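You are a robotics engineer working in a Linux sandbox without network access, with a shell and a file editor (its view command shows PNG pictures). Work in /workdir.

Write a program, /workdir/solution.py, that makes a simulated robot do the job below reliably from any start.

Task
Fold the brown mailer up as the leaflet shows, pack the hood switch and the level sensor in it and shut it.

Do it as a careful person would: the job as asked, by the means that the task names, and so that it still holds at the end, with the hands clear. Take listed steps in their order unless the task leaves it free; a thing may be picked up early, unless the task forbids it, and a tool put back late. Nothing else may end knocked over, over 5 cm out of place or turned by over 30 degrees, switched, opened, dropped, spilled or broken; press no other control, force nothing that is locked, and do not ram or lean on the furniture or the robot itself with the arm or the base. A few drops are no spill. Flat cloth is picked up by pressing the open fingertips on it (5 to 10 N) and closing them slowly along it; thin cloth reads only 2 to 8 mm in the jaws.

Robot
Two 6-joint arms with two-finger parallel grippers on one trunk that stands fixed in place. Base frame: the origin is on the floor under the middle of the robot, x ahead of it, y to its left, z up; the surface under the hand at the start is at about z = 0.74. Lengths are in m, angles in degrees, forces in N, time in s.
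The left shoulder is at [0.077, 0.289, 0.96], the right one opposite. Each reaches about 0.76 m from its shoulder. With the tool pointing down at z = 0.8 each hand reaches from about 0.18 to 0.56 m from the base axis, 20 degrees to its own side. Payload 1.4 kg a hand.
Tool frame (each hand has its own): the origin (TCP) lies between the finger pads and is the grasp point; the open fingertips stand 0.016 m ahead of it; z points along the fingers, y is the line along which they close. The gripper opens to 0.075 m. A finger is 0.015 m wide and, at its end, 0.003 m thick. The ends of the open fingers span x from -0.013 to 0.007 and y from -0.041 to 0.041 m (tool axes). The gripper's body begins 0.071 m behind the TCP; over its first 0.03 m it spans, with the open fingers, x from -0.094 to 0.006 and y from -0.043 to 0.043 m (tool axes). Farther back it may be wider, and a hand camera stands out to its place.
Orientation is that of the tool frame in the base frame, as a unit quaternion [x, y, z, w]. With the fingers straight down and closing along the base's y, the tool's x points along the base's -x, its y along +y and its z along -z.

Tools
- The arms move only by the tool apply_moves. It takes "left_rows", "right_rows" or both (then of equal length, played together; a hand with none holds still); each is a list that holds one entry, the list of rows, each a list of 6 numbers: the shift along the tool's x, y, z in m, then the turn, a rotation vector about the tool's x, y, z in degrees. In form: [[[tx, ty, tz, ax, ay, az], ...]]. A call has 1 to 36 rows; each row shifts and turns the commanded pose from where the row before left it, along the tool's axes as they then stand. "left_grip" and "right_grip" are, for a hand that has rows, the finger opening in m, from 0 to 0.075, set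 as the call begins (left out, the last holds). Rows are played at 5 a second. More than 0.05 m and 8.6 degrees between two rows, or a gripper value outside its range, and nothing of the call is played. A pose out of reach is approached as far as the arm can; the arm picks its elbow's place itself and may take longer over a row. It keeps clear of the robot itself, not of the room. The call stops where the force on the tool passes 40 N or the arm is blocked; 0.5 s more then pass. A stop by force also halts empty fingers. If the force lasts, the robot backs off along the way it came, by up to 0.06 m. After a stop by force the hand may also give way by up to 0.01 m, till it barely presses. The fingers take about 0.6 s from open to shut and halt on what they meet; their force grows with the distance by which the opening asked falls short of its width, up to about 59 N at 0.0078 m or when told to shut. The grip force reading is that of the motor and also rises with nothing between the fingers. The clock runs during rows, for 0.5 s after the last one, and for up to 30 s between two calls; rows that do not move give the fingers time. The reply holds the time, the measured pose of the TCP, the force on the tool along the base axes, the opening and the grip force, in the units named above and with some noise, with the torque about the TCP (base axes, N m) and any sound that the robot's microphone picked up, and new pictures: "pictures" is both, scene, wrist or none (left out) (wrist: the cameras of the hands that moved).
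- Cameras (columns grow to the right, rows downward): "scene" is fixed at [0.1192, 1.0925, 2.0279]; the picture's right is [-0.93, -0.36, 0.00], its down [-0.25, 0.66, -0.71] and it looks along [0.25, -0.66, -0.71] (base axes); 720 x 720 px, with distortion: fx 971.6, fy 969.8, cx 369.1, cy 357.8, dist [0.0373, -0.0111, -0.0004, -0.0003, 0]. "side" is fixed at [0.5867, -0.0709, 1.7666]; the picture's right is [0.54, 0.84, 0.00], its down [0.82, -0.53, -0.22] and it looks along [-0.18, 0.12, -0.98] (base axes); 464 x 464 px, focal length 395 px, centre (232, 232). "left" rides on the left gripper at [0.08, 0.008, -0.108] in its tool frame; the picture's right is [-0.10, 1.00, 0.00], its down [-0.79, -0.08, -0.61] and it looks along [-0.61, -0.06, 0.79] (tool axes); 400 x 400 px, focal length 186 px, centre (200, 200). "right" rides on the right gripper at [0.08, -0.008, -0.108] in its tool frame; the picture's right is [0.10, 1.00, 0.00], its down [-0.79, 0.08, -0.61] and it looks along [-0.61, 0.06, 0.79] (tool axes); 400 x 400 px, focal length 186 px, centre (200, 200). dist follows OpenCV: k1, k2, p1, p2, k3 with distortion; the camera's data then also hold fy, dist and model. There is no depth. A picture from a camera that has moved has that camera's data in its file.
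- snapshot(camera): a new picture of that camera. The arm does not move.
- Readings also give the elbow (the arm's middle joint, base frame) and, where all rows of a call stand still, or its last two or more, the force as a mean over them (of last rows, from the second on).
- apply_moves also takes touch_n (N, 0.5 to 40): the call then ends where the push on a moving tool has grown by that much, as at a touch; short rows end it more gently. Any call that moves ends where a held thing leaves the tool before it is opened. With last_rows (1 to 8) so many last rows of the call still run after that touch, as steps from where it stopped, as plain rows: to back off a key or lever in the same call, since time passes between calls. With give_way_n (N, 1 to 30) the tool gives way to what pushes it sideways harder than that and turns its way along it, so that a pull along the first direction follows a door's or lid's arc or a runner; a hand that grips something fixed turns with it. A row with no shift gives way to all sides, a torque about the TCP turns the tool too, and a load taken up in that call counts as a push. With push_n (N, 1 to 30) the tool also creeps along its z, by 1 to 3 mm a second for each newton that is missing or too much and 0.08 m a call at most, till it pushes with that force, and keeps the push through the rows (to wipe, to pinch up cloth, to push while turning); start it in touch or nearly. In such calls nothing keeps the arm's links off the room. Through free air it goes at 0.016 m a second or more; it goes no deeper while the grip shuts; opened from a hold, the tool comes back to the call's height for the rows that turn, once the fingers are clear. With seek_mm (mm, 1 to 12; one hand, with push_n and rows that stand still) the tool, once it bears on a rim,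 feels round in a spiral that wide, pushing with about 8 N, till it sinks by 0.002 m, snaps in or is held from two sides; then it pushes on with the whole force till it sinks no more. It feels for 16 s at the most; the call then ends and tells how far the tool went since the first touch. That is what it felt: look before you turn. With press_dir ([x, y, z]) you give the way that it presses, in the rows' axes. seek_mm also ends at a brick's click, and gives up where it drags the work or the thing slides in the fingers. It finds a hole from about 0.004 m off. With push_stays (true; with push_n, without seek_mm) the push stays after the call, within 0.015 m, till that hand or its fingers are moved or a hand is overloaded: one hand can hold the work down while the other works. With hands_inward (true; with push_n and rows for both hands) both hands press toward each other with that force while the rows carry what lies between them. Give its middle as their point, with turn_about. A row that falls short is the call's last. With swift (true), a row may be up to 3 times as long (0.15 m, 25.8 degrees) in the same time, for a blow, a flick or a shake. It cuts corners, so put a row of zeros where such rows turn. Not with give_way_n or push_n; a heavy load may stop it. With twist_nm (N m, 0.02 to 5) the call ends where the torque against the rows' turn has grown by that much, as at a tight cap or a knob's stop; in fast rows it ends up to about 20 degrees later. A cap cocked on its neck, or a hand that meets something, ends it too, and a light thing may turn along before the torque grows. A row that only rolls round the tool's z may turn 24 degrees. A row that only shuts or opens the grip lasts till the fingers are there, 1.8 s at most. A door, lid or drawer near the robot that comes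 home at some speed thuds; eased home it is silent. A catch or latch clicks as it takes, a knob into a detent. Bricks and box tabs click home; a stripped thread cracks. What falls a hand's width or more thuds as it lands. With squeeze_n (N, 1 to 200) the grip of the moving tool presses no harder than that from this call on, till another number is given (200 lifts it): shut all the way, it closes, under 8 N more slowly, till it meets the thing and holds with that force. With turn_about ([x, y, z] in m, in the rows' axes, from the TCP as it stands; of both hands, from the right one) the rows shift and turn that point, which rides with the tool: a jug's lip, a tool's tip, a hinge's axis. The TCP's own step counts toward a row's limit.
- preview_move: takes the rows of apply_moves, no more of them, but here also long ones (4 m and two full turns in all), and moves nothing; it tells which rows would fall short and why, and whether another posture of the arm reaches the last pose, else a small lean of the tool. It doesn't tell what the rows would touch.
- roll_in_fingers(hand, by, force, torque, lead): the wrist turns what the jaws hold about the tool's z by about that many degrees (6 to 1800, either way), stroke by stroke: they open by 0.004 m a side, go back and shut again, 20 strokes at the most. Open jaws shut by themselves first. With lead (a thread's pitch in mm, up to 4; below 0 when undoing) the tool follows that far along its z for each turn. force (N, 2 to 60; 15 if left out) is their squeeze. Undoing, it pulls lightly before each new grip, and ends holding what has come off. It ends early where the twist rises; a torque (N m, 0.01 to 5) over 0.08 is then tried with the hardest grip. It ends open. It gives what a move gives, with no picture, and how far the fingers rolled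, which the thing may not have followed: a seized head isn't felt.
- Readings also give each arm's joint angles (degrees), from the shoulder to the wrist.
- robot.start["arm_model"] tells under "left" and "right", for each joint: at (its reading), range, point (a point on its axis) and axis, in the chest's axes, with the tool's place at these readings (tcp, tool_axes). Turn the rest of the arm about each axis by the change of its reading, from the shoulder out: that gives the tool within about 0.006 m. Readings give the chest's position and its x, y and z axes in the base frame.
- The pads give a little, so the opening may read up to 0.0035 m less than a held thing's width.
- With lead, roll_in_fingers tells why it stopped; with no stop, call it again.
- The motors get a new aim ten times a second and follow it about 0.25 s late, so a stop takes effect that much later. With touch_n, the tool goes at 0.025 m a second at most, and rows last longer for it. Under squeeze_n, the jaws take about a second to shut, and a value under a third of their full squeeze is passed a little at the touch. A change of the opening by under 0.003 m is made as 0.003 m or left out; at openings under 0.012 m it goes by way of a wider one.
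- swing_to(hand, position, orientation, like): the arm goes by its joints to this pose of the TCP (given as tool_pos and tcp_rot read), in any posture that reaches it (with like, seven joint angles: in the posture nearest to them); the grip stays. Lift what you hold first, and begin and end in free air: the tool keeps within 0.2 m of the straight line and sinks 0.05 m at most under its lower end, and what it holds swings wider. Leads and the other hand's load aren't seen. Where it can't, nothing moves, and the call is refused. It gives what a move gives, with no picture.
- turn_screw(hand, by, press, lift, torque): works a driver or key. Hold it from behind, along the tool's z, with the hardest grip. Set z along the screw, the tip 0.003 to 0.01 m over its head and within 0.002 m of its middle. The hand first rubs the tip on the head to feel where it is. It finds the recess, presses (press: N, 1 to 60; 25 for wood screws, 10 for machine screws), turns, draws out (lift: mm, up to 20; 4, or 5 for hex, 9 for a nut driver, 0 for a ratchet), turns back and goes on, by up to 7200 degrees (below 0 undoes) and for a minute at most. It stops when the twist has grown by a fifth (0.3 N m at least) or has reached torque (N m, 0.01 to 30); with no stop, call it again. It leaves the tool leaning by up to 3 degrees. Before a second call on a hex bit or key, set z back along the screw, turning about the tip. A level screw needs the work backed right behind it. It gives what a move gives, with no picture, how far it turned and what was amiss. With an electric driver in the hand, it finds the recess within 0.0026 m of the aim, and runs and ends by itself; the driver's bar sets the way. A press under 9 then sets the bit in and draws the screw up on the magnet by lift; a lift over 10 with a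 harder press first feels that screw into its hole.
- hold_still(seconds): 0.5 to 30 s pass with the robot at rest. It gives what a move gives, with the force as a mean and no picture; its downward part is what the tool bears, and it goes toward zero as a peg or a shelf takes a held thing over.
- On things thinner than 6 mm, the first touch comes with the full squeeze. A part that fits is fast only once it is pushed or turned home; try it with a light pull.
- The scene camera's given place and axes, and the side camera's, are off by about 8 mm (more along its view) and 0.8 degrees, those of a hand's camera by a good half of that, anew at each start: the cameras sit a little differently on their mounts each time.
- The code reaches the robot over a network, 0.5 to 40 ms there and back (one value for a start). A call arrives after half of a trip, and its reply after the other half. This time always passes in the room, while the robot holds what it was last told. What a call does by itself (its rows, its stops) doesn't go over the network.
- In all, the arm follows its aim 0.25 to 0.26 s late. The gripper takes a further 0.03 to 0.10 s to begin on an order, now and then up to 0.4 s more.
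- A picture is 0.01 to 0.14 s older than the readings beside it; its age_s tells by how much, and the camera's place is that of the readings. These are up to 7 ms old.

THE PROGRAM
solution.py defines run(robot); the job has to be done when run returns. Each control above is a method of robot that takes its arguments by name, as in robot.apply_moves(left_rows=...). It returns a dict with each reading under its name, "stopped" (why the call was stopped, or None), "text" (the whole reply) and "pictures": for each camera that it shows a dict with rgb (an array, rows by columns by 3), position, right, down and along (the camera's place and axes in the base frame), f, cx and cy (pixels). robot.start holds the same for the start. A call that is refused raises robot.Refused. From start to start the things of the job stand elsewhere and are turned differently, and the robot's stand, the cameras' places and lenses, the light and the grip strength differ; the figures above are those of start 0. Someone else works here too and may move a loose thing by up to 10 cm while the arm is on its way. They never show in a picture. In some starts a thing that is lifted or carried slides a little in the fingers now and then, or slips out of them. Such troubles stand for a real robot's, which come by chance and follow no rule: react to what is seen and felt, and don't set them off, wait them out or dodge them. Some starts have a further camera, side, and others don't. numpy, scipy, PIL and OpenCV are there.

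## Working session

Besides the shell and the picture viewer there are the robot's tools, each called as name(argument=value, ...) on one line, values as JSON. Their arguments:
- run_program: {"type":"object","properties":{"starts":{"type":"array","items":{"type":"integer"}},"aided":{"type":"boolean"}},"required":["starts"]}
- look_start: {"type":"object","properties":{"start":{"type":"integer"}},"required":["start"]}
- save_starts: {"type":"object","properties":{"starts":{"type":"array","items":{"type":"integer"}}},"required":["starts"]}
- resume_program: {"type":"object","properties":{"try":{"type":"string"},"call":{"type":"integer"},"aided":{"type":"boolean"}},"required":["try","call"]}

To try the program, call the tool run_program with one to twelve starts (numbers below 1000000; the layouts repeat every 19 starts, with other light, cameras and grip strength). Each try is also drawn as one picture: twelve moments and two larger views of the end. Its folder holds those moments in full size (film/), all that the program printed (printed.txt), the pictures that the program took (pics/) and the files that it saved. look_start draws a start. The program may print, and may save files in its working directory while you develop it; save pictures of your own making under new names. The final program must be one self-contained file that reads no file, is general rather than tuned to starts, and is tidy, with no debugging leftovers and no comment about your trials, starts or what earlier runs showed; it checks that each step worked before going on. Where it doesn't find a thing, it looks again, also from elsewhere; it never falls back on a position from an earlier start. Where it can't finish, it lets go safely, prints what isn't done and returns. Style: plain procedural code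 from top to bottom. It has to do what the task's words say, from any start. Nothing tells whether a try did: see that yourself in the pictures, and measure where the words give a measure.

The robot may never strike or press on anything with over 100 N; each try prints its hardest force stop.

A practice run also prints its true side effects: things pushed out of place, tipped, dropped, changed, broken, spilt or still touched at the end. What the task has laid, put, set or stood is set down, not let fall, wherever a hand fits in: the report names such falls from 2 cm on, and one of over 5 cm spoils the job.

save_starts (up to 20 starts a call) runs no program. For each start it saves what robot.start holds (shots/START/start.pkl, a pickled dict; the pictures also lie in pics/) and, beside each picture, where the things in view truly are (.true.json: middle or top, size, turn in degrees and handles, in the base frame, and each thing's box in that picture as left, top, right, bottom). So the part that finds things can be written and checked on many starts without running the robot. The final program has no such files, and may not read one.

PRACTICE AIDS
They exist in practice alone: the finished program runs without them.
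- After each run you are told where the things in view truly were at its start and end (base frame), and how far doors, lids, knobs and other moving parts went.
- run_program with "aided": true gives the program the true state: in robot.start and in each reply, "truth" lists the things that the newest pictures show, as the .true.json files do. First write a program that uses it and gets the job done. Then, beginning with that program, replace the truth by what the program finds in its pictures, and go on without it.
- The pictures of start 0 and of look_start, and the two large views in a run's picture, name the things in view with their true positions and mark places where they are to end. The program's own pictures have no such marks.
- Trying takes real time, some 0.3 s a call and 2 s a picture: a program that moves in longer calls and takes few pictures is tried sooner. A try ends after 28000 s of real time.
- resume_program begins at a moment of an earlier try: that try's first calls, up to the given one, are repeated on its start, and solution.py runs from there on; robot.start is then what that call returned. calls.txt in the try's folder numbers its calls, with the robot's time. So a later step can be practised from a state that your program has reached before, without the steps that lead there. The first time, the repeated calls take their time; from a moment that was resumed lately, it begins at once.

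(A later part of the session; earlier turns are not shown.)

```bash
cd /workdir && cat my/steps.py
```

```text
from ops import *
KEEP=.61;YIELD=10
HIDE=()
def brief(): return ' '.join(t for t in angles().split(',t')[-1].split() if t.split('=')[0] not in S.__dict__.get('hide',()))
def note(*a):
    if not S.dry: print(*a,brief());return
    i=getattr(S,'seen',0);S.seen=len(S.cmds)
    m=min([shelf(T,w) for k,T,w in S.cmds[i:]]+[1])
    if m<.006: print('shelf %.0f at'%(m*1000),a[0])
def wait(t):
    if not S.dry: take(S.robot.hold_still(seconds=t))
def expect(name,a):
    if S.dry: S.A[name]=a
def lift_ear(h,side,wall,top=36,force=24,squeeze=11):
    out=Y*SIDE[side];k=np.cross(out,Z);p=PANELS[wall][1]*.073+out*.078+Z*.002;w=.057
    G=grasp(p+out*w/2,lean((-X,8)),out,-X,(.004,0,.016));tip=tf(inv(G),p)
    T=lambda a: about(p,k*np.radians(a))@G
    F=lambda a: load(T(a),-force*Z-out*5,tip,k*.1*np.clip(a/10,0,1))
    press(h,T(-2),w,force,tip,.02)
    go(**{h:F(-2),h+'_grip':.02},rest=4,squeeze_n=squeeze);note(state(h),tips(h))
    for b in np.linspace(-2,top,9)[1:].reshape(2,4):
        go(**{h:[F(a) for a in b]},turn=1.8,rest=0);note(tips(h),state(h))
    let_go(h,S.r[h+'_gripper_width']+.016,2)
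    go(**{h:[S.M@sh(Z*.015+out*.004)@T(top*.8),S.M@sh(Z*.06)@T(top/3)]},rest=0);expect(side+' '+wall+' ear',18)
def raise_wall(h,wall,top,t,squeeze=25,force=10):
    out=Y*SIDE[h];d=PANELS[wall][1];k=np.cross(d,Z);v=.1-t*1e-4;p=d*.0515+out*v+Z*.002;hinge=d*.049+out*v+Z*MID
    G=grasp(p+d*.025,lean((out,t)),X,out,(.004+t*1e-4,0,.016));tip=tf(inv(G),hinge);G=about(p,k*np.radians(-1.5))@G
    T=lambda a: about(hinge,k*np.radians(a))@G
    F=lambda a,m=1: load(T(a),-force*Z,tip,k*m*.38*min(1,a/12))
    press(h,T(0),.059,4,tip,.035);note('pressed',tips(h))
    grip(h,0.02,n=3,squeeze_n=squeeze);note(state(h),tips(h))
    go(**{h:[F(a) for a in np.linspace(0,top,9)]},turn=3,rest=0);note(tips(h),state(h))
    wait(4)
    rest=KEEP*(top-YIELD)
    go(**{h:F(rest+2,0)},turn=4)
    let_go(h,.06,2);B=local(h)
    go(**{h:S.M@B@sh(-Z*.04)},rest=0);expect(wall,rest)
def ear_grasp(h,wall,a,e,t=48,r=.020,v=.117):
    d=PANELS[wall][1];out=Y*SIDE[h];G=grasp(d*(.049+r)+out*v+Z*MID,-d-out*np.tan(np.radians(t)),Z,out)
    return panel(h+' '+wall+' ear',{wall:a,h+' '+wall+' ear':e})@G
def wall_angle(h,wall):
    n=local(h)[:3,1]*np.sign(ear_grasp(h,wall,0,0)[2,1]);return np.degrees(np.arctan2(-n@PANELS[wall][1],n[2]))%360
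def resume(robot,f):
    restore(robot,f)
    if S.dry: sync_dry()
    else: wait(.5);look()
def sync_dry():
    S.dry=False;sync();S.dry=True
def tipped(b): return about(X*.05,Y*np.radians(b))
def ear_angle(a): return np.interp(a,[88,120,145,153],[0,-12,-21,-32])
def pinch_ear(h,wall,start,tilt=0,w=.034):
    a0=S.A[wall];e0=S.A[h+' '+wall+' ear'];G=tipped(tilt)@ear_grasp(h,wall,start-tilt,e0)
    G[:3,3]=((tipped(tilt)@ear_grasp(h,wall,a0,e0))[:3,3]*(1 if tilt else .5)+G[:3,3]*(0 if tilt else .5))
    go(**{h:[S.M@sh(Z*.04)@G@sh(-Z*.07),S.M@G@sh(-Z*.045)],h+'_grip':w},step=.04,turn=8,squeeze_n=200,rest=0)
    go(**{h:S.M@G},step=.012);note('at',diff(local(h),G).round(1))
    grip(h,0,2);note(state(h),'%.1f'%wall_angle(h,wall))
def bend(h,wall,top,start,tilt=0,force=7,hold=6):
    ear=h+' '+wall+' ear';a0=S.A[wall];e0=S.A[ear];d=PANELS[wall][1];k=np.cross(d,Z)
    e=lambda a: ear_angle(a)+e0*np.interp(a,[start,max(100,start+5)],[1,0])
    b=lambda a: np.interp(a,[start,start+22],[tilt,0])
    T=lambda a: tipped(b(a))@ear_grasp(h,wall,a-b(a),e(a));hinge=d*.049+Y*SIDE[h]*.085
    F=lambda a,m: load(T(a),-Z*(force*min(1,m/.3)*(1-b(a)/45)+max(0,m-.38)*25),tf(inv(T(a)),hinge),k*m)
    m=lambda a: min(.03*(a-a0),.38)+.2*np.clip((a-134)/12,0,1)
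    for part in np.array_split(np.linspace(start,top,int((top-start)/5)+2),4):
        go(**{h:[F(a,m(a)) for a in part]},rest=0);note('%.0f %.1f'%(part[-1],wall_angle(h,wall)),state(h),diff(local(h),T(part[-1])).round(0))
    extra=0
    for i in range(3):
        wait(.5);err=top-wall_angle(h,wall);note('err %.1f'%err)
        if err<1: break
        extra+=err;go(**{h:F(top+extra,m(top))})
    wait(hold);note('held %.1f'%wall_angle(h,wall),felt(h))
    rest=KEEP*(top-YIELD)
    e=lambda a: min(-8,ear_angle(a));b=lambda a: 0
    go(**{h:[F(a,m(top)*(a-rest)/(top-rest)) for a in np.linspace(top,rest,9)[1:]]},turn=8);note('back %.1f'%wall_angle(h,wall),diff(local(h),T(rest)).round(0))
    expect(wall,rest);expect(ear,-8)
    return T(rest)
def tip_back(h,tilt):
    p=tf(panel('tuck',S.A),[.222,SIDE[h]*.035,.004]);T=lambda b: held(tf(tipped(b),p),180-SIDE[h]*30,45,SIDE[h]*25)
    go(**{h:S.M@T(-10),h+'_grip':0},step=.04,turn=8,rest=0,squeeze_n=200);go(**{h:[S.M@T(b) for b in(0,tilt/2,tilt)]},step=.01);note('tipped')
    return T
def hold(h,force=12,v=.05):
    out=Y*SIDE[h];G=grasp(-X*.0735+out*v+Z*MID,X-out*np.tan(np.radians(33)),Z,out);T=lambda a: panel('front',{'front':a})@G;a0=S.A['front']
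    go(**{h:S.M@T(a0)@sh(-Z*.06),h+'_grip':.03},step=.04,turn=8,rest=0,squeeze_n=200);go(**{h:S.M@T(a0)},step=.012)
    grip(h,0,2);S.held=T(88);bear(h,force);note('held',state(h))
def borne(force): return load(S.held,-Z*force,tf(inv(S.held),[-.049,S.held[1,3]*.6,0]))
def bear(h,force): go(**{h:borne(force)},step=.01)
def fold_ear(h,wall,top=150,hold=2.5):
    ear=h+' '+wall+' ear';s=SIDE[h];A=dict(S.A,front=88);e0=A[ear];point=PANELS[wall][1]*.077+Y*s*.117-Z*.003
    B=lambda a: panel(ear,dict(A,**{ear:a}))
    T=lambda a: held(tf(B(a),point),225*s,*((38,48*s) if wall=='back' else (5,40*s)))
    F=lambda a,m=1: (T(a),B(a)[:3,2]*m*np.clip(.28*(a-e0),0,3+.008*a))
    go(**{h:[S.M@T(e0-30)@sh(-Z*.08)],h+'_grip':0},step=.04,turn=8,rest=0,squeeze_n=200);go(**{h:S.M@T(e0-30)},step=.015,rest=0)
    for part in np.array_split(np.linspace(e0-15,top,14),3):
        go(**{h:[load(*F(a)) for a in part]},step=.008,rest=0);note('%.0f'%part[-1],(miss(h,T(part[-1]),END)*1000).round(0))
    follow(h,[F(top)],END,limit=5,rounds=3,tol=.003);wait(hold);note('held')
    go(**{h:[load(*F(a,(a-75)/(top-75))) for a in np.linspace(top,75,6)[1:]]+[S.M@T(70)@sh(-Z*.08)]},step=.02,rest=0);expect(ear,80);note('done')
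def carry(h,G,M):
    go(**{h:[sh(Z*.002)@tool(h),M@sh(Z*.002)@G,M@G]},step=.015,turn=4);S.M=M
def leave(h):
    let_go(h,.028,2);B=local(h);go(**{h:[S.M@B@sh(-Z*.04),S.M@sh(Z*.03)@B@sh(-Z*.08)]},rest=0)
def item_grasp(h,p,across,t=0):
    """Tool pose over a thing at p, closing along that direction."""
    home=unit((np.array([.06,.3*SIDE[h],0])-p)*[1,1,0]);cam=np.cross(Z,across);cam*=np.sign(cam@home)
    return grasp(p,lean((cam,t)),across,cam,(.002,0,.016))
def shift_item(h,name,to):
    t=S.truth[name];p=np.r_[t['centre'][:2],.744];across=np.r_[cs(t['yaw']+90),0];G=item_grasp(h,p,across)
    go(**{h:sh(Z*.06)@G,h+'_grip':.072},step=.045,turn=8,squeeze_n=200,rest=0);go(**{h:G},step=.015)
    grip(h,0,n=5,squeeze_n=20);note(state(h))
    H=sh(np.r_[to-p[:2],0])@G
    go(**{h:[sh(Z*.03)@G,sh(Z*.03)@H]},step=.025,rest=0);go(**{h:H},step=.01);note(state(h))
    let_go(h,.072,2);go(**{h:sh(Z*.08)@H},rest=0)
def dry(run):
    S.dry=True;S.log=[];S.cmds=[];S.seen=0
    try: run(None)
    except Stuck as e: print('STUCK',e)
    for h in HANDS:
        Q=np.array([q for k,q,T in S.log if k==h])
        if len(Q): L=S.arm[h]['lim'];print(h,'margins',np.degrees(np.minimum(Q-L[:,0],L[:,1]-Q).min(0)).round(),'shelf',round(min(shelf(T,w) for k,T,w in S.cmds+[(h,PARK[h],0)] if k==h)*1000))
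    last={};hc=[999];wc=[999];W=[-.044,0,-.2]
    for k,T,w in S.cmds:
        last[k]=(T,w)
        if len(last)==2:
            a,b=last['left'],last['right'];hc.append(min(hands_clear(*a,*b),hands_clear(*b,*a)));wc.append(np.linalg.norm(tf(a[0],W)-tf(b[0],W))*1000)
    print('hands %.0f (row %d/%d) wrists %.0f'%(min(hc),np.argmin(hc),len(hc),min(wc)))
def resume(robot,f,n=None):
    restore(robot,f);S.n=n or S.n
    if S.dry: sync_dry()
    else: wait(.5);look()
def ear_path(h,wall,A):
    ear=h+' '+wall+' ear';s=SIDE[h];B=lambda a: panel(ear,dict(A,**{ear:a}))
    def T(a,out=0):
        if wall=='front': return held(tf(B(a),-X*.077+Y*s*.117-Z*.003)+Y*s*out,225*s,5,40*s)
        p=tf(B(a),X*np.interp(a,[60,140],[.072,.066])+Y*s*.117-Z*.003)
        return held(p+Y*s*out,225*s,np.interp(a,[0,110],[max(A['back']-82,-2),40]),48*s)
    return B,T
def fold_ear(h,wall,top=165,hold=2):
    ear=h+' '+wall+' ear';A=dict(S.A);e0=A[ear];B,T=ear_path(h,wall,A)
    F=lambda a,m=1: load(T(a),B(a)[:3,2]*m*np.clip(.2*(a-e0),0,2.2))
    go(**{h:[S.M@sh(Z*.05)@T(e0-25,.05)],h+'_grip':0},step=.04,turn=8,rest=0,squeeze_n=200);go(**{h:[S.M@T(e0-25,.035),S.M@T(e0-25)]},step=.015,rest=0)
    for part in np.array_split(np.linspace(e0-15,top,15),3):
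        go(**{h:[F(a) for a in part]},step=.008,rest=0);note('%.0f'%part[-1],(miss(h,T(part[-1]),END)*1000).round(0))
    wait(hold);note('held')
    go(**{h:[F(a,(a-85)/(top-85)) for a in np.linspace(top,85,5)[1:]]+[S.M@T(75),S.M@T(75)@sh(-Z*.08)]},step=.02,rest=0);expect(ear,90)
def lid_grasp(h,a):
    out=Y*SIDE[h];return panel('back',{'back':a})@grasp(X*.124+out*.066+Z*MID,-X-out*np.tan(np.radians(64)),Z,out)
def hold_lid(h):
    G=lid_grasp(h,S.A['back']);out=Y*SIDE[h]
    go(**{h:[S.M@sh(out*.09+Z*.03)@G],h+'_grip':.06},step=.04,turn=8,rest=0,squeeze_n=200);go(**{h:[S.M@sh(out*.06+Z*.01)@G,S.M@G]},step=.015)
    grip(h,0,3);note('lid held',state(h))
def lid_borne(h,force,a=90): G=lid_grasp(h,a);return load(G,-Z*force-X*force/12,tf(inv(G),[.049,SIDE[h]*.035,.075]))
def side_pose(h,v,z,out,back,w):
    s=SIDE[h];R=rx(-s*out)@ry(-back)@DOWN;tip=np.array([.003,-s*w/2,.016])
    return pose(np.array([-.003,s*v,z])-R@tip,R),tip
def side_arc(a): return np.array([.0882,MID])+.095*np.array(cs(a))
def top_arc(b): return np.array([.085,.057])+.04*np.array(cs(90+b))
def under_side(h):
    G=side_pose(h,.18,.007,60,15,0)[0];out=Y*SIDE[h]
    go(**{h:[S.M@sh(out*.05+Z*.05)@G],h+'_grip':0},step=.04,turn=8,rest=0,squeeze_n=200);go(**{h:[S.M@sh(out*.04+Z*.002)@G,S.M@G]},step=.015)
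def roll_side(h):
    s=SIDE[h]
    def F(p,out,back,w,f,a): G,tip=side_pose(h,*p,out,back,w);return load(G,np.array([0,-s*cs(a)[1],cs(a)[0]])*f,tip)
    def rep(t): snap(h);note(t,tips(h),state(h))
    for part in((15,30,45),(60,75,90)):
        go(**{h:[F(side_arc(a),np.interp(a,[20,90],[60,30]),np.interp(a,[10,60],[15,38]),0,2,a) for a in part]},step=.012,rest=0);rep(part[-1])
    go(**{h:[F(top_arc(b),30-b/3,38,0,4,90+b) for b in(10,20,30)]},step=.01,rest=0);rep('b30')
    go(**{h:[F(top_arc(45),15,38,.06,4,135)],h+'_grip':.06},step=.012,rest=0);rep('b45')
    for b,w in((70,.06),(95,.06),(120,.06),(140,.04),(160,.026),(180,.01)):
        go(**{h:[F(top_arc(b)-[.008*max(0,b-120)/60,0],max(0,30-b/3),38,w,5*np.interp(b,[120,180],[1,.3]),min(90+b,180))],h+'_grip':w if b<180 else 0},step=.008,squeeze_n=30,rest=2);rep('b%d'%b)
def top_arc(b): return np.array([.085,.057])+np.interp(b,[0,60,120,180],[.034,.030,.032,.040])*np.array(cs(90+b))
def side_arc(a): return np.array([.0882,MID])+.090*np.array(cs(a))
def roll_side(h):
    s=SIDE[h]
    def F(p,out,back,w,f,a): G,tip=side_pose(h,*p,out,back,w);return load(G,np.array([0,-s*cs(a)[1],cs(a)[0]])*f,tip)
    def rep(t): snap(h);note(t,tips(h),state(h))
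    for part,w in(((15,30,45),0),((65,78,90),.052)):
        go(**{h:[F(side_arc(a),np.interp(a,[20,90],[60,30]),np.interp(a,[10,60],[15,38]),w,1,a) for a in part],h+'_grip':w},step=.012,rest=0);rep(part[-1])
    for part in((15,30,45),(60,75,90),(105,120)):
        go(**{h:[F(top_arc(b),max(0,30-b/3),38,.052,2.5,min(180,90+b)) for b in part]},step=.008,rest=0);rep('b%d'%part[-1])
    for b,w in((140,.036),(160,.024),(180,.01)):
        go(**{h:[F(top_arc(b)-[.005*max(0,b-120)/60,0],0,38,w,1.5,180)],h+'_grip':w if b<180 else 0},step=.008,squeeze_n=30,rest=2);rep('b%d'%b)
def top_arc(b): return np.array([.085,.057])+np.interp(b,[0,60,90,120,150,180],[.034,.028,.028,.033,.042,.047])*np.array(cs(90+b))
def sounds(): return [l for l in S.r['text'].split('\n') if 'sound' in l or 'click' in l or 'hear' in l]
def roll_side(h):
    s=SIDE[h]
    def F(p,out,back,w,f,a): G,tip=side_pose(h,*p,out,back,w);return load(G,np.array([0,-s*cs(a)[1],cs(a)[0]])*f,tip)
    def rep(t): snap(h);note(t,tips(h),state(h),*sounds())
    for part,w in(((15,30,45),0),((65,78,90),.052)):
        go(**{h:[F(side_arc(a),np.interp(a,[20,90],[60,30]),np.interp(a,[10,60],[15,38]),w,1,a) for a in part],h+'_grip':w},step=.012,rest=0)
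    for part in((15,30,45,60,75,90),(105,120)):
        go(**{h:[F(top_arc(b),max(0,30-b/3),38,.052,2.5,min(180,90+b)) for b in part]},step=.008,rest=0);rep('b%d'%part[-1])
    for b,w in((140,.038),(155,.028),(168,.019),(180,.01)):
        go(**{h:[F(top_arc(b)-[.005*max(0,b-120)/60,0],0,38,w,2.5,180)],h+'_grip':w if b<180 else 0},step=.008,squeeze_n=30,rest=2);rep('b%d'%b)
def side_grasp(h): return side_pose(h,.0845,.018,0,38,0)[0]
def side_borne(h,force): G=side_grasp(h);return load(G,-Z*force,tf(inv(G),[0,SIDE[h]*.06,0]))
def flap_path(h,name,A):
    s=SIDE[h];B=lambda a: panel(name,dict(A,**{name:a}))
    def T(a,out=0):
        if name=='tuck': return held(tf(B(a),[.231,s*.05,-.003])+Y*s*out,110*s,np.interp(a,[0,150],[-5,32]),52*s)
        return held(tf(B(a),[.149,s*.110,-.003])+Y*s*out,200*s,np.interp(a,[0,110],[5,58]),np.interp(a,[0,110],[52,62])*s)
    return B,T
def fold_flap(h,name,push,top=168,hold=2):
    A=dict(S.A);e0=A.get(name,0);B,T=flap_path(h,name,A)
    F=lambda a,m=1: load(T(a),B(a)[:3,2]*m*np.clip(.2*(a-e0),0,push))
    go(**{h:[S.M@sh(Z*.03)@T(e0-25,.06)],h+'_grip':0},step=.04,turn=8,rest=0,squeeze_n=200);go(**{h:[S.M@T(e0-25,.04),S.M@T(e0-25)]},step=.015,rest=0)
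    for part in np.array_split(np.linspace(e0-15,top,15),3):
        go(**{h:[F(a) for a in part]},step=.008,rest=0);snap(h);note('%.0f'%part[-1],(miss(h,T(part[-1]),END)*1000).round(0))
    wait(hold);note('held')
    go(**{h:[F(a,(a-90)/(top-90)) for a in np.linspace(top,90,5)[1:]]+[S.M@T(75),S.M@T(75)@sh(-Z*.08)]},step=.02,rest=0);expect(name,95)
def seat(h,widths=((.016,.006),(.013,.004),(.0095,.004))):
    for w,z in widths:
        G,tip=side_pose(h,.0895-w,z,0,38,w);go(**{h:load(G,-Z*5,tip),h+'_grip':w},rest=3,squeeze_n=200);snap(h);note(w,tips(h),state(h))
def shut_lid(h):
    s=SIDE[h];B=lambda a: panel('lid',dict(S.A,lid=a));T=lambda a,out=0: held(tf(B(a),[.178,s*.045,-.003])+Y*s*out,110*s,0,np.interp(a,[0,70],[50,25])*s)
    go(**{h:[S.M@sh(Z*.06)@T(-12,.06),S.M@T(-12)],h+'_grip':0},step=.03,rest=0)
    for part in((0,15,30),(40,50),(60,70),(80,90)):
        go(**{h:[load(T(a),B(a)[:3,2]*2) for a in part]},step=.008,rest=0);snap(h);note(part[-1],(miss(h,T(part[-1]),END)*1000).round(0))
    for f in(6,12): go(**{h:load(T(90),-Z*f)},rest=4);snap(h);note('press',f,(miss(h,T(90),END)*1000).round(0))
    go(**{h:[S.M@T(90),S.M@sh(Z*.1)@T(90)]},step=.012)
def leave_side(h):
    G=local(h);go(**{h:[S.M@side_pose(h,.088,.02,10,38,0)[0],S.M@side_pose(h,.088,.065,15,38,0)[0],S.M@side_pose(h,.12,.1,20,30,0)[0]]},rest=0,step=.03)
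def flatten_top(h):
    s=SIDE[h]
    def F(p,out,w,f=(0,0)): G,tip=side_pose(h,*p,out,38-out*.3,w);return load(G,np.array([0,s*f[0],f[1]]),tip)
    def rep(t): snap(h);note(t,tips(h),state(h))
< truncated lines 225-301 >
...,sq*1.4))]},step=.004);rep('slid')
        if S.clicks>n or S.dry: break
        let_go(h,.016);go(**{h:F((.083,.026),0,38,0,0,0)},step=.008)
def pack(h,name,v,width):
    t=S.truth[name];p=np.r_[t['centre'][:2],.7445];along=np.r_[cs(t['yaw']),0];tip=(.002,0,.014)
    C=[grasp(p+d*.004,lean((d,38)),np.cross(Z,d),d,tip)@sh([0,0,0]) for d in(along,-along)];C=[sh(-2*d*.004)@G for G,d in zip(C,(along,-along))]
    m=[room(h,G,.07)[0] for G in C];G=C[int(m[1][0]>m[0][0])]
    if S.dry: print(np.round(m))
    go(**{h:sh(Z*.07)@G,h+'_grip':.072},step=.045,turn=8,squeeze_n=200,rest=0);snap(h);go(**{h:G},step=.015)
    grip(h,0,n=5,squeeze_n=25);note(state(h))
    H=S.M@grasp([.010,v,.0078],lean((-X,38)),Y,-X,tip)
    go(**{h:[sh(Z*.09)@G,sh(Z*.085-S.M[:3,0]*.02+S.M[:3,1]*SIDE[h]*.16)@H,sh(Z*.08-S.M[:3,0]*.008)@H]},step=.03,rest=0);snap(h);go(**{h:H},step=.012);note(state(h),tips(h))
    let_go(h,width+.012,2);go(**{h:sh(Z*.09-S.M[:3,0]*.008)@H},rest=0)
def front_grasp(h): out=Y*SIDE[h];return panel('front',{'front':89})@grasp(-X*.080+out*.04+Z*MID,X-out*np.tan(np.radians(45)),Z,out)
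def front_borne(h,f): G=front_grasp(h);return load(G,-Z*f,tf(inv(G),[-.03,SIDE[h]*.03,0]))
def hold_front(h):
    G=front_grasp(h)
    if S.dry: report('front',[(sh(Z*z)@G,.03,S.A,()) for z in(0,.02,.04)])
    go(**{h:[S.M@sh(Z*.04+Y*SIDE[h]*.05-X*.03)@G,S.M@sh(Z*.04)@G],h+'_grip':.03},step=.04,turn=8,rest=0,squeeze_n=200);go(**{h:S.M@G},step=.012)
    grip(h,0,2);go(**{h:front_borne(h,16)});note('held',state(h))
def leave_front(h):
    G=front_grasp(h);go(**{h:front_borne(h,0)});let_go(h,.025);go(**{h:[S.M@sh(Z*.04)@G,S.M@sh(Z*.06+Y*SIDE[h]*.1-X*.02)@G]},rest=0)
def flap_pose(h,name,A):
    """Pose whose front finger's tip lies at (reach, ahead) from the flap's hinge, in the lid's axes."""
    s=SIDE[h];L=panel('lid',A);d,r=PANELS[name][1:]
    hinge=d*r+Z*MID+(Y*s*.03 if name=='tuck' else X*.150)
    R=L[:3,:3]@grasp([0,0,0],-X-Y*s*np.tan(np.radians(38 if name=='tuck' else 74)),Z,Y*s)[:3,:3];sg=np.sign(R[:,1]@L[:3,2])
    def T(reach,ahead,w):
        tip=np.array([.004 if name=='tuck' else 0,sg*w/2,.016]);return pose(tf(L,hinge+d*reach+Z*ahead)-R@tip,R),tip
    return T,lambda a: L[:3,:3]@(Z*cs(a)[0]-d*cs(a)[1]),L[:3,:3]@d
def wrap_flap(h,name,f,hold=1,last=.008):
    A=dict(S.A);a0=A.get(name,0);T,n,d=flap_pose(h,name,A);r=.041 if name=='tuck' else .038
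    def arc(a,w): c,s=cs(a);return T(r*c+.0015*s,r*s-.0045*max(c,0),w)
    G=arc(a0-25,0)[0];out=Y*SIDE[h]
    if S.dry: report(name,[(arc(a,w)[0],w,dict(A,**{name:max(a,a0)}),(name,)) for a,w in((a0-25,0),(30,0),(60,.052),(90,.052),(115,.052))]+[(T(-x,w-.003,w)[0],w,A,(name,'lid')) for x,w in((.022,.036),(.024,.026),(.025,.016),(.025,.008))])
    go(**{h:[S.M@sh(d*.035+out*.03+Z*.01)@G,S.M@sh(d*.02)@G],h+'_grip':0},step=.04,turn=8,rest=0,squeeze_n=200);go(**{h:[S.M@G,S.M@arc(a0-3,0)[0]]},step=.012,rest=0)
    k=1
    for a in np.arange(115,a0+8,-17)[::-1]:
        w=.052 if a>55 else 0;G,tip=arc(a,w);F=k*f*np.interp(a-a0,[0,15,115],[0,.55,1])
        go(**{h:load(G,n(a)*F,tip),h+'_grip':w},step=.008)
        e=miss(h,G,tip);lag=e@n(a);k*=np.clip(1+.7*lag/(n(a)@np.linalg.solve(stiffness(h,tip),n(a)))/max(F,2),.7,1.4)
        note('%.0f'%a,'F%.1f'%F,(e*1000).round(0))
    snap(h)
    for x,w,m in((.022,.036,.7),(.024,.026,.5),(.025,.016,.3),(.025,last,0)):
        G,tip=T(-x,w-.003,w);go(**{h:load(G,-d*F*m,tip),h+'_grip':w},step=.008,rest=2);note(state(h),(miss(h,G,tip)*1000).round(0))
    wait(hold);snap(h)
    go(**{h:[S.M@T(-.022,.03,.04)[0],S.M@T(-.01,.05,.062)[0],S.M@T(.035,.05,.062)[0]],h+'_grip':.062},step=.012,rest=0);expect(name,100);note('left')
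def lid_borne(h,force,a=90): G=lid_grasp(h,a);return load(G,-Z*force-X*force/7,tf(inv(G),[.049,SIDE[h]*.035,.06]))
def wrap_flap(h,name,f,hold=1,last=.008):
    A=dict(S.A);a0=A.get(name,0);T,n,d=flap_pose(h,name,A);r=.036 if name=='tuck' else .033
    def arc(a,w): c,s=cs(a);return T(r*c+.0015*s,r*s-.0045*max(c,0),w)
    G=arc(a0-25,0)[0];out=Y*SIDE[h]
    go(**{h:[S.M@sh(d*.04+out*.03+Z*.01)@G,S.M@sh(d*.025)@G],h+'_grip':0},step=.04,turn=8,rest=0,squeeze_n=200);go(**{h:[S.M@G,S.M@arc(a0-3,0)[0]]},step=.012,rest=0)
    extra=np.zeros(3)
    for a in np.arange(115,a0+8,-17)[::-1]:
        w=.048 if a>55 else 0;G,tip=arc(a,w);F=f*np.interp(a-a0,[0,15,90],[0,.6,1])
        go(**{h:load(G,n(a)*F+extra,tip),h+'_grip':w},step=.008)
        e=miss(h,G,tip);extra+=.6*stiffness(h,tip)@e
        note('%.0f'%a,extra.round(1),(e*1000).round(0))
    snap(h)
    for x,w,m in((.020,.034,.7),(.023,.025,.5),(.025,.016,.3),(.025,last,0))[:0 if name=='tuck' else 4]:
        G,tip=T(-x,w-.003,w);go(**{h:load(G,-d*F*m,tip),h+'_grip':w},step=.008,rest=1)
    wait(hold);snap(h);note(state(h),(miss(h,G,tip)*1000).round(0))
    if name=='tuck': go(**{h:[S.M@arc(90,.048)[0],S.M@arc(60,.048)[0],S.M@T(.06,.02,.048)[0]]},step=.012,rest=0);expect(name,65);return
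    go(**{h:[S.M@T(-.022,.03,.04)[0],S.M@T(-.01,.05,.062)[0],S.M@T(.035,.05,.062)[0]],h+'_grip':.062},step=.012,rest=0);expect(name,92)
def ridge_pose(h,a,w,tuck=106,up=0):
    s=SIDE[h];R=ry(-np.interp(a,[0,55,75],[0,17,30]))@grasp([0,0,0],lean((Y*s,38)),X,Y*s)[:3,:3];tip=np.array([.004,-np.sign(R[0,1])*w/2,.016])
    return pose(tf(panel('tuck',dict(S.A,lid=a,tuck=tuck)),[.223,s*.002,0])+Z*up-R@tip,R),tip
def shut_lid(h):
    s=SIDE[h];a0=S.A['lid'];t=S.A['tuck']
    def F(a,w,tuck,f): G,tip=ridge_pose(h,a,w,tuck);return load(G,-Z*f,tip)
    def rep(a,w,tuck): G,tip=ridge_pose(h,a,w,tuck);snap(h);note(a,(miss(h,G,tip)*1000).round(0),state(h),S.truth['brown mailer']['centre'])
    go(**{h:[S.M@sh(Y*s*.08)@ridge_pose(h,a0,.04,t,.05)[0],S.M@ridge_pose(h,a0,.04,t,.03)[0]],h+'_grip':.04},step=.04,turn=8,rest=0,squeeze_n=200)
    go(**{h:[S.M@ridge_pose(h,a0,.04,t)[0],F(a0+3,.04,t+8,2)]},step=.01);rep(a0+3,.04,t+8)
    for part in((12,20,26),(33,40,46)):
        go(**{h:[F(a,.04,t+5,2) for a in part]},step=.006);rep(part[-1],.04,t+5)
    go(**{h:F(48,.031,114,2),h+'_grip':.031},rest=2);rep(48,.031,114)
    for part in((55,62),(68,72)):
        go(**{h:[F(a,.031,114,2) for a in part]},step=.006);rep(part[-1],.031,114)
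    B=lambda a: panel('lid',dict(S.A,lid=a));R=ridge_pose(h,72,0)[0][:3,:3]
    def P(a,f,tilt,w=.05):
        Q=ry(28-tilt)@R;tip=np.array([.004,np.sign(Q[0,1])*w/2,.016]);return load(pose(tf(B(a),[.173,s*.002,0])-Q@tip,Q),-Z*f,tip)
    go(**{h:[P(74,2,20),P(80,2,5),P(88,3,-8)],h+'_grip':.05},step=.006,turn=5);snap(h);note('down',tips(h))
    for f in(6,12,18): go(**{h:P(91,f,-8)},rest=4);snap(h);note('press',f,tips(h))
    go(**{h:[P(89,0,-8),sh(Z*.1)@P(89,0,-8)[0]]},step=.012)
def ridge_pose(h,a,deep=.005):
    s=SIDE[h];Q=ry(-np.interp(a,[0,20,62],[0,0,28]));R=Q@grasp([0,0,0],lean((Y*s,38)),X,Y*s)[:3,:3]
    return pose(tf(panel('lid',dict(S.A,lid=a)),[.198,s*.002,MID])+Q@[-np.interp(a,[0,30],[.005,0]),0,-deep]-R@END,R)
def shut_lid(h):
    s=SIDE[h];a0=S.A['lid'];w=.018
    F=lambda a: load(ridge_pose(h,a),-Z*np.interp(a,[0,20,40,60],[6,4.5,3,2.3])-X*np.interp(a-a0,[0,6,20],[0,1,0]))
    def rep(a): snap(h);note(a,(miss(h,ridge_pose(h,a),END)*1000).round(0),state(h),S.truth['brown mailer']['centre'])
    go(**{h:[S.M@sh(Y*s*.08)@ridge_pose(h,a0,-.05),S.M@ridge_pose(h,a0,-.03)],h+'_grip':w},step=.04,turn=8,rest=0,squeeze_n=200)
    go(**{h:[S.M@ridge_pose(h,a0,0),F(a0)]},step=.006);rep(a0)
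    for part in((5,10,15,20),(28,35,40),(48,55),(62,70)):
        go(**{h:[F(a) for a in part]},step=.006);rep(part[-1])
    for a,f in((80,2.5),(90,3),(90,7),(90,12),(90,18)):
        go(**{h:load(ridge_pose(h,a),-Z*f)},rest=3,step=.006);rep(a)
    go(**{h:[S.M@ridge_pose(h,90),S.M@ridge_pose(h,90,-.01),S.M@sh(Z*.1)@ridge_pose(h,90,-.01)]},step=.012)
def ridge_grasp(h,a,w,deep=.024,lag=0):
    s=SIDE[h];L=panel('lid',dict(S.A,lid=a));R=ry(lag)@L[:3,:3]@grasp([0,0,0],-X-Y*s*np.tan(np.radians(38)),Z,Y*s)[:3,:3]
    tip=np.array([.004,-np.sign(R[:,1]@L[:3,2])*w/2,.016]);return pose(tf(L,[.198-deep,s*.03,0])-R@tip,R),tip
def shut_lid(h):
    s=SIDE[h];a0=S.A['lid'];T,n,d=flap_pose(h,'tuck',S.A);c=np.eye(4)
    def rep(a,G,tip): snap(h);note(a,(miss(h,G,tip)*1000).round(0),state(h),S.truth['brown mailer']['centre'])
    go(**{h:[S.M@sh(Y*s*.05)@T(.05,.033,.048)[0],S.M@c@T(.02,.033,.048)[0]],h+'_grip':.048},step=.04,turn=8,rest=0,squeeze_n=200)
    go(**{h:S.M@c@T(-.015,.031,.048)[0]},step=.008)
    for x,w in((.020,.034),(.023,.025),(.024,.016)):
        go(**{h:S.M@c@T(-x,w-.003,w)[0],h+'_grip':w},step=.008,rest=1)
    go(**{h:S.M@ridge_grasp(h,a0,.006)[0],h+'_grip':0},rest=2);rep(a0,*ridge_grasp(h,a0,.006))
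    def F(a): G=ridge_grasp(h,a,.006)[0];return load(G,-Z*7*min(1,(a-a0)/8),tf(inv(G),[.049,0,.055]),-Y*.22*min(1,(a-a0)/8))
    for part in((4,8,14,20),(28,35,40),(46,52)):
        go(**{h:[F(a) for a in part]},step=.01);rep(part[-1],*ridge_grasp(h,part[-1],.006))
    def P(a,w,lag,f): G,tip=ridge_grasp(h,a,w,.024,lag);return load(G,-Z*f,tip)
    go(**{h:P(54,.006,0,2.5)})
    for a,w,lag,f in((57,.016,12,2.5),(62,.024,24,2.5),(72,.028,38,2.5),(76,.045,52,2.5),(84,.045,75,2.5),(90,.045,90,3),(90,.045,90,7),(90,.045,90,12),(90,.045,90,18)):
        go(**{h:P(a,w,lag,f),h+'_grip':w},rest=2,step=.006);rep(a,*ridge_grasp(h,a,w,.024,lag))
    G=P(88,.045,88,0)[0];go(**{h:[G,sh(Z*.01)@G,sh(Z*.1)@G]},step=.012)

def shut_lid(h):
    s=SIDE[h];a0=S.A['lid'];t0=S.A['tuck'];T,n,d=flap_pose(h,'tuck',S.A);c=np.eye(4)
    def rep(a,G,tip): snap(h);note(a,(miss(h,G,tip)*1000).round(0),state(h),S.truth['brown mailer']['centre'])
    def arc(a,w=.048): co,si=cs(a);G,tip=T(.034*co+.0015*si,.034*si-.0045*max(co,0),w);return c@G,tip
    G=arc(t0-12)[0]
    go(**{h:[S.M@sh(Y*s*.05+Z*.04)@G,S.M@sh(Z*.025)@G],h+'_grip':.048},step=.04,turn=8,rest=0,squeeze_n=200)
    go(**{h:[S.M@G]+[load(arc(a)[0],-Z*3*(a-t0)/(112-t0),arc(a)[1]) for a in np.linspace(t0,112,5)]},step=.008);rep(112,*arc(112))
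    def P(a,w,lag,f,g=0): G,tip=ridge_grasp(h,a,w,.018,lag);return load(G,-Z*f-X*g,tip*[1,min(1,a/30-1),1])
    go(**{h:P(a0+2,.032,0,4.5),h+'_grip':.032},rest=2);rep(a0,*ridge_grasp(h,a0+2,.032,.018))
    for part in((6,10,15,20),(28,35,40),(48,55),(62,70)):
        go(**{h:[P(a,.032,max(0,a-35),np.interp(a,[0,20,40],[4.5,3.2,2.3]),np.interp(a,[0,20],[1,0])) for a in part]},step=.008);rep(part[-1],*ridge_grasp(h,part[-1],.032,.018,max(0,part[-1]-35)))
    for a,w,lag,f in((74,.042,50,3),(82,.042,72,3.5),(90,.042,90,4),(90,.042,90,8),(90,.042,90,14)):
        go(**{h:P(a,w,lag,f),h+'_grip':w},rest=2,step=.006);rep(a,*ridge_grasp(h,a,w,.018,lag))
    wait(5)
    G=P(88,.042,88,0)[0];go(**{h:[G,sh(Z*.01)@G,sh(Z*.1)@G]},step=.012)
def crack(h,name,top=55):
    s=SIDE[h];A=dict(S.A);a0=A.get(name,0);tuck=name=='tuck'
    G=grasp([.214,s*.025,MID] if tuck else [.150,s*.094,MID],-X-Y*s*np.tan(np.radians(38 if tuck else 55)),Z,Y*s)
    T=lambda a: panel(name,dict(A,**{name:a}))@G;k=axis(name,A)*(.18 if tuck else .1)
    if S.dry: report(name,[(T(a),w,dict(A,**{name:a}),(name,)) for a,w in((a0,.04),(top,0),(top*.6,.025))])
    go(**{h:[S.M@sh(Y*s*.04)@T(a0)@sh(-Z*.07),S.M@T(a0)@sh(-Z*.055)],h+'_grip':.04},step=.04,turn=8,rest=0,squeeze_n=200);go(**{h:S.M@T(a0)},step=.015)
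    grip(h,0,2);note(name,state(h))
    go(**{h:[load(T(a),M=k) for a in np.linspace(a0,top,10)[1:]]},turn=8);note('bent',diff(local(h),T(top)).round(0))
    go(**{h:[S.M@T(a) for a in np.linspace(top,top*.55,4)[1:]]},turn=8,rest=0)
    let_go(h,.025,1);go(**{h:S.M@T(top*.55)@sh(-Z*.06)},rest=0);expect(name,26)
def wrap_flap(h,name,f,hold=1,last=.008):
    A=dict(S.A);a0=A.get(name,0);T,n,d=flap_pose(h,name,A);r=.038 if name=='tuck' else .034
    def arc(a,w,r=r): c,s=cs(a);return T(r*c+.0015*s,r*s-.0045*max(c,0),w)
    go(**{h:[S.M@arc(a0,.046,.07)[0],S.M@arc(a0-18,.046,.066)[0]],h+'_grip':.046},step=.04,turn=8,rest=0,squeeze_n=200);go(**{h:[S.M@arc(a0-22,.046)[0],S.M@arc(a0-3,.046)[0]]},step=.012,rest=0)
    extra=np.zeros(3)
    for a in np.arange(118,a0+10,-18)[::-1]:
        w=.046;G,tip=arc(a,w);F=f*np.interp(a,[35,60],[0,1])
        go(**{h:load(G,n(a)*F+extra,tip),h+'_grip':w},step=.008)
        e=miss(h,G,tip);extra+=.6*stiffness(h,tip)@e
        note('%.0f'%a,(e*1000).round(0))
    if name=='tuck': go(**{h:[S.M@arc(90,.048)[0],S.M@arc(60,.048)[0],S.M@T(.06,.02,.048)[0],S.M@sh(Y*SIDE[h]*.13)@T(.06,.02,.048)[0]]},step=.02,rest=0);expect(name,65);return
    for x,w,m in((.020,.034,.7),(.023,.025,.5),(.025,.016,.3),(.025,last,0)):
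        G,tip=T(-x,w-.003,w);go(**{h:load(G,-d*F*m,tip),h+'_grip':w},step=.008,rest=1)
    wait(hold);snap(h);note(state(h),(miss(h,G,tip)*1000).round(0))
    go(**{h:[S.M@T(-.022,.03,.04)[0],S.M@T(-.01,.05,.062)[0],S.M@T(.035,.05,.062)[0]],h+'_grip':.062},step=.012,rest=0);expect(name,92)
def see(h): snap(h);sync()
def side_grasp(h): return grasp([-.025,SIDE[h]*.0847,.043],lean((-X,48)),Y,-X,END)
def side_borne(h,f): G=side_grasp(h);return load(G,-Z*f,tf(inv(G),[-.015,SIDE[h]*.055,0]))
def hold_side(h,f=8):
    G=side_grasp(h)
    if S.dry: report('side',[(G@sh(-Z*z),w,dict(S.A,lid=a,tuck=t),(h+' outer',h+' inner',h+' top',h+' front ear')) for z,w,a,t in((0,.034,0,65),(.02,.034,0,65),(0,.01,25,120),(0,.026,25,120),(0,.026,32,120))])
    go(**{h:[S.M@sh(Z*.06+Y*SIDE[h]*.05)@G,S.M@sh(Z*.04)@G],h+'_grip':.034},step=.04,turn=8,rest=0,squeeze_n=200);go(**{h:S.M@G},step=.012)
    grip(h,0,3,squeeze_n=30);go(**{h:side_borne(h,f)});note('held',state(h))
def leave_side_hold(h):
    G=side_grasp(h);let_go(h,.026,2);go(**{h:[S.M@sh(Z*.035-X*.008)@G,S.M@sh(Z*.06+Y*SIDE[h]*.12-X*.01)@G]},rest=0)
def shut_lid(h):
    s=SIDE[h];o='left' if h=='right' else 'right';a0=S.A['lid'];t0=S.A['tuck'];T,n,d=flap_pose(h,'tuck',S.A);c=np.eye(4)
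    def rep(a,G,tip): snap(h);note(a,(miss(h,G,tip)*1000).round(0),state(h),S.truth['brown mailer']['centre'])
    def arc(a,w=.044): co,si=cs(a);G,tip=T(.031*co+.0015*si,.031*si-.0045*max(co,0),w);return c@G,tip
    G=arc(t0-12)[0]
    go(**{h:[S.M@sh(Y*s*.05+Z*.04)@G,S.M@sh(Z*.025)@G],h+'_grip':.044},step=.04,turn=8,rest=0,squeeze_n=200)
    go(**{h:[S.M@G]+[load(arc(a)[0],-Z*.7*(a-t0)/(115-t0),arc(a)[1]) for a in np.linspace(t0,115,5)]},step=.008);rep(115,*arc(115))
    def P(a,w,lag,f,g=0): G,tip=ridge_grasp(h,a,w,.016,lag);return load(G,-Z*f-X*g,tip*[1,min(1,a/30-1),1])
    go(**{h:P(a0,.032,0,1),h+'_grip':.032},rest=2);rep(a0,*ridge_grasp(h,a0,.032,.016))
    go(**{h:[P(a,.032,0,1,g) for a,g in((5,1),(10,2),(15,2),(18,1),(20,.3))]},step=.008);rep(20,*ridge_grasp(h,20,.032,.016))
    leave_side_hold(o);rep(20,*ridge_grasp(h,20,.032,.016))
    for part in((25,30,35,40),(48,55),(62,70)):
        go(**{h:[P(a,.032,max(0,a-35),1.2) for a in part]},step=.008);rep(part[-1],*ridge_grasp(h,part[-1],.032,.016,max(0,part[-1]-35)))
    for a,w,lag,f in((74,.042,50,1.5),(82,.042,72,2),(90,.042,90,3),(90,.042,90,7),(90,.042,90,14)):
        go(**{h:P(a,w,lag,f),h+'_grip':w},rest=2,step=.006);rep(a,*ridge_grasp(h,a,w,.016,lag))
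    wait(5)
    G=P(88,.042,88,0)[0];go(**{h:[G,sh(Z*.01)@G,sh(Z*.1)@G]},step=.012)
```

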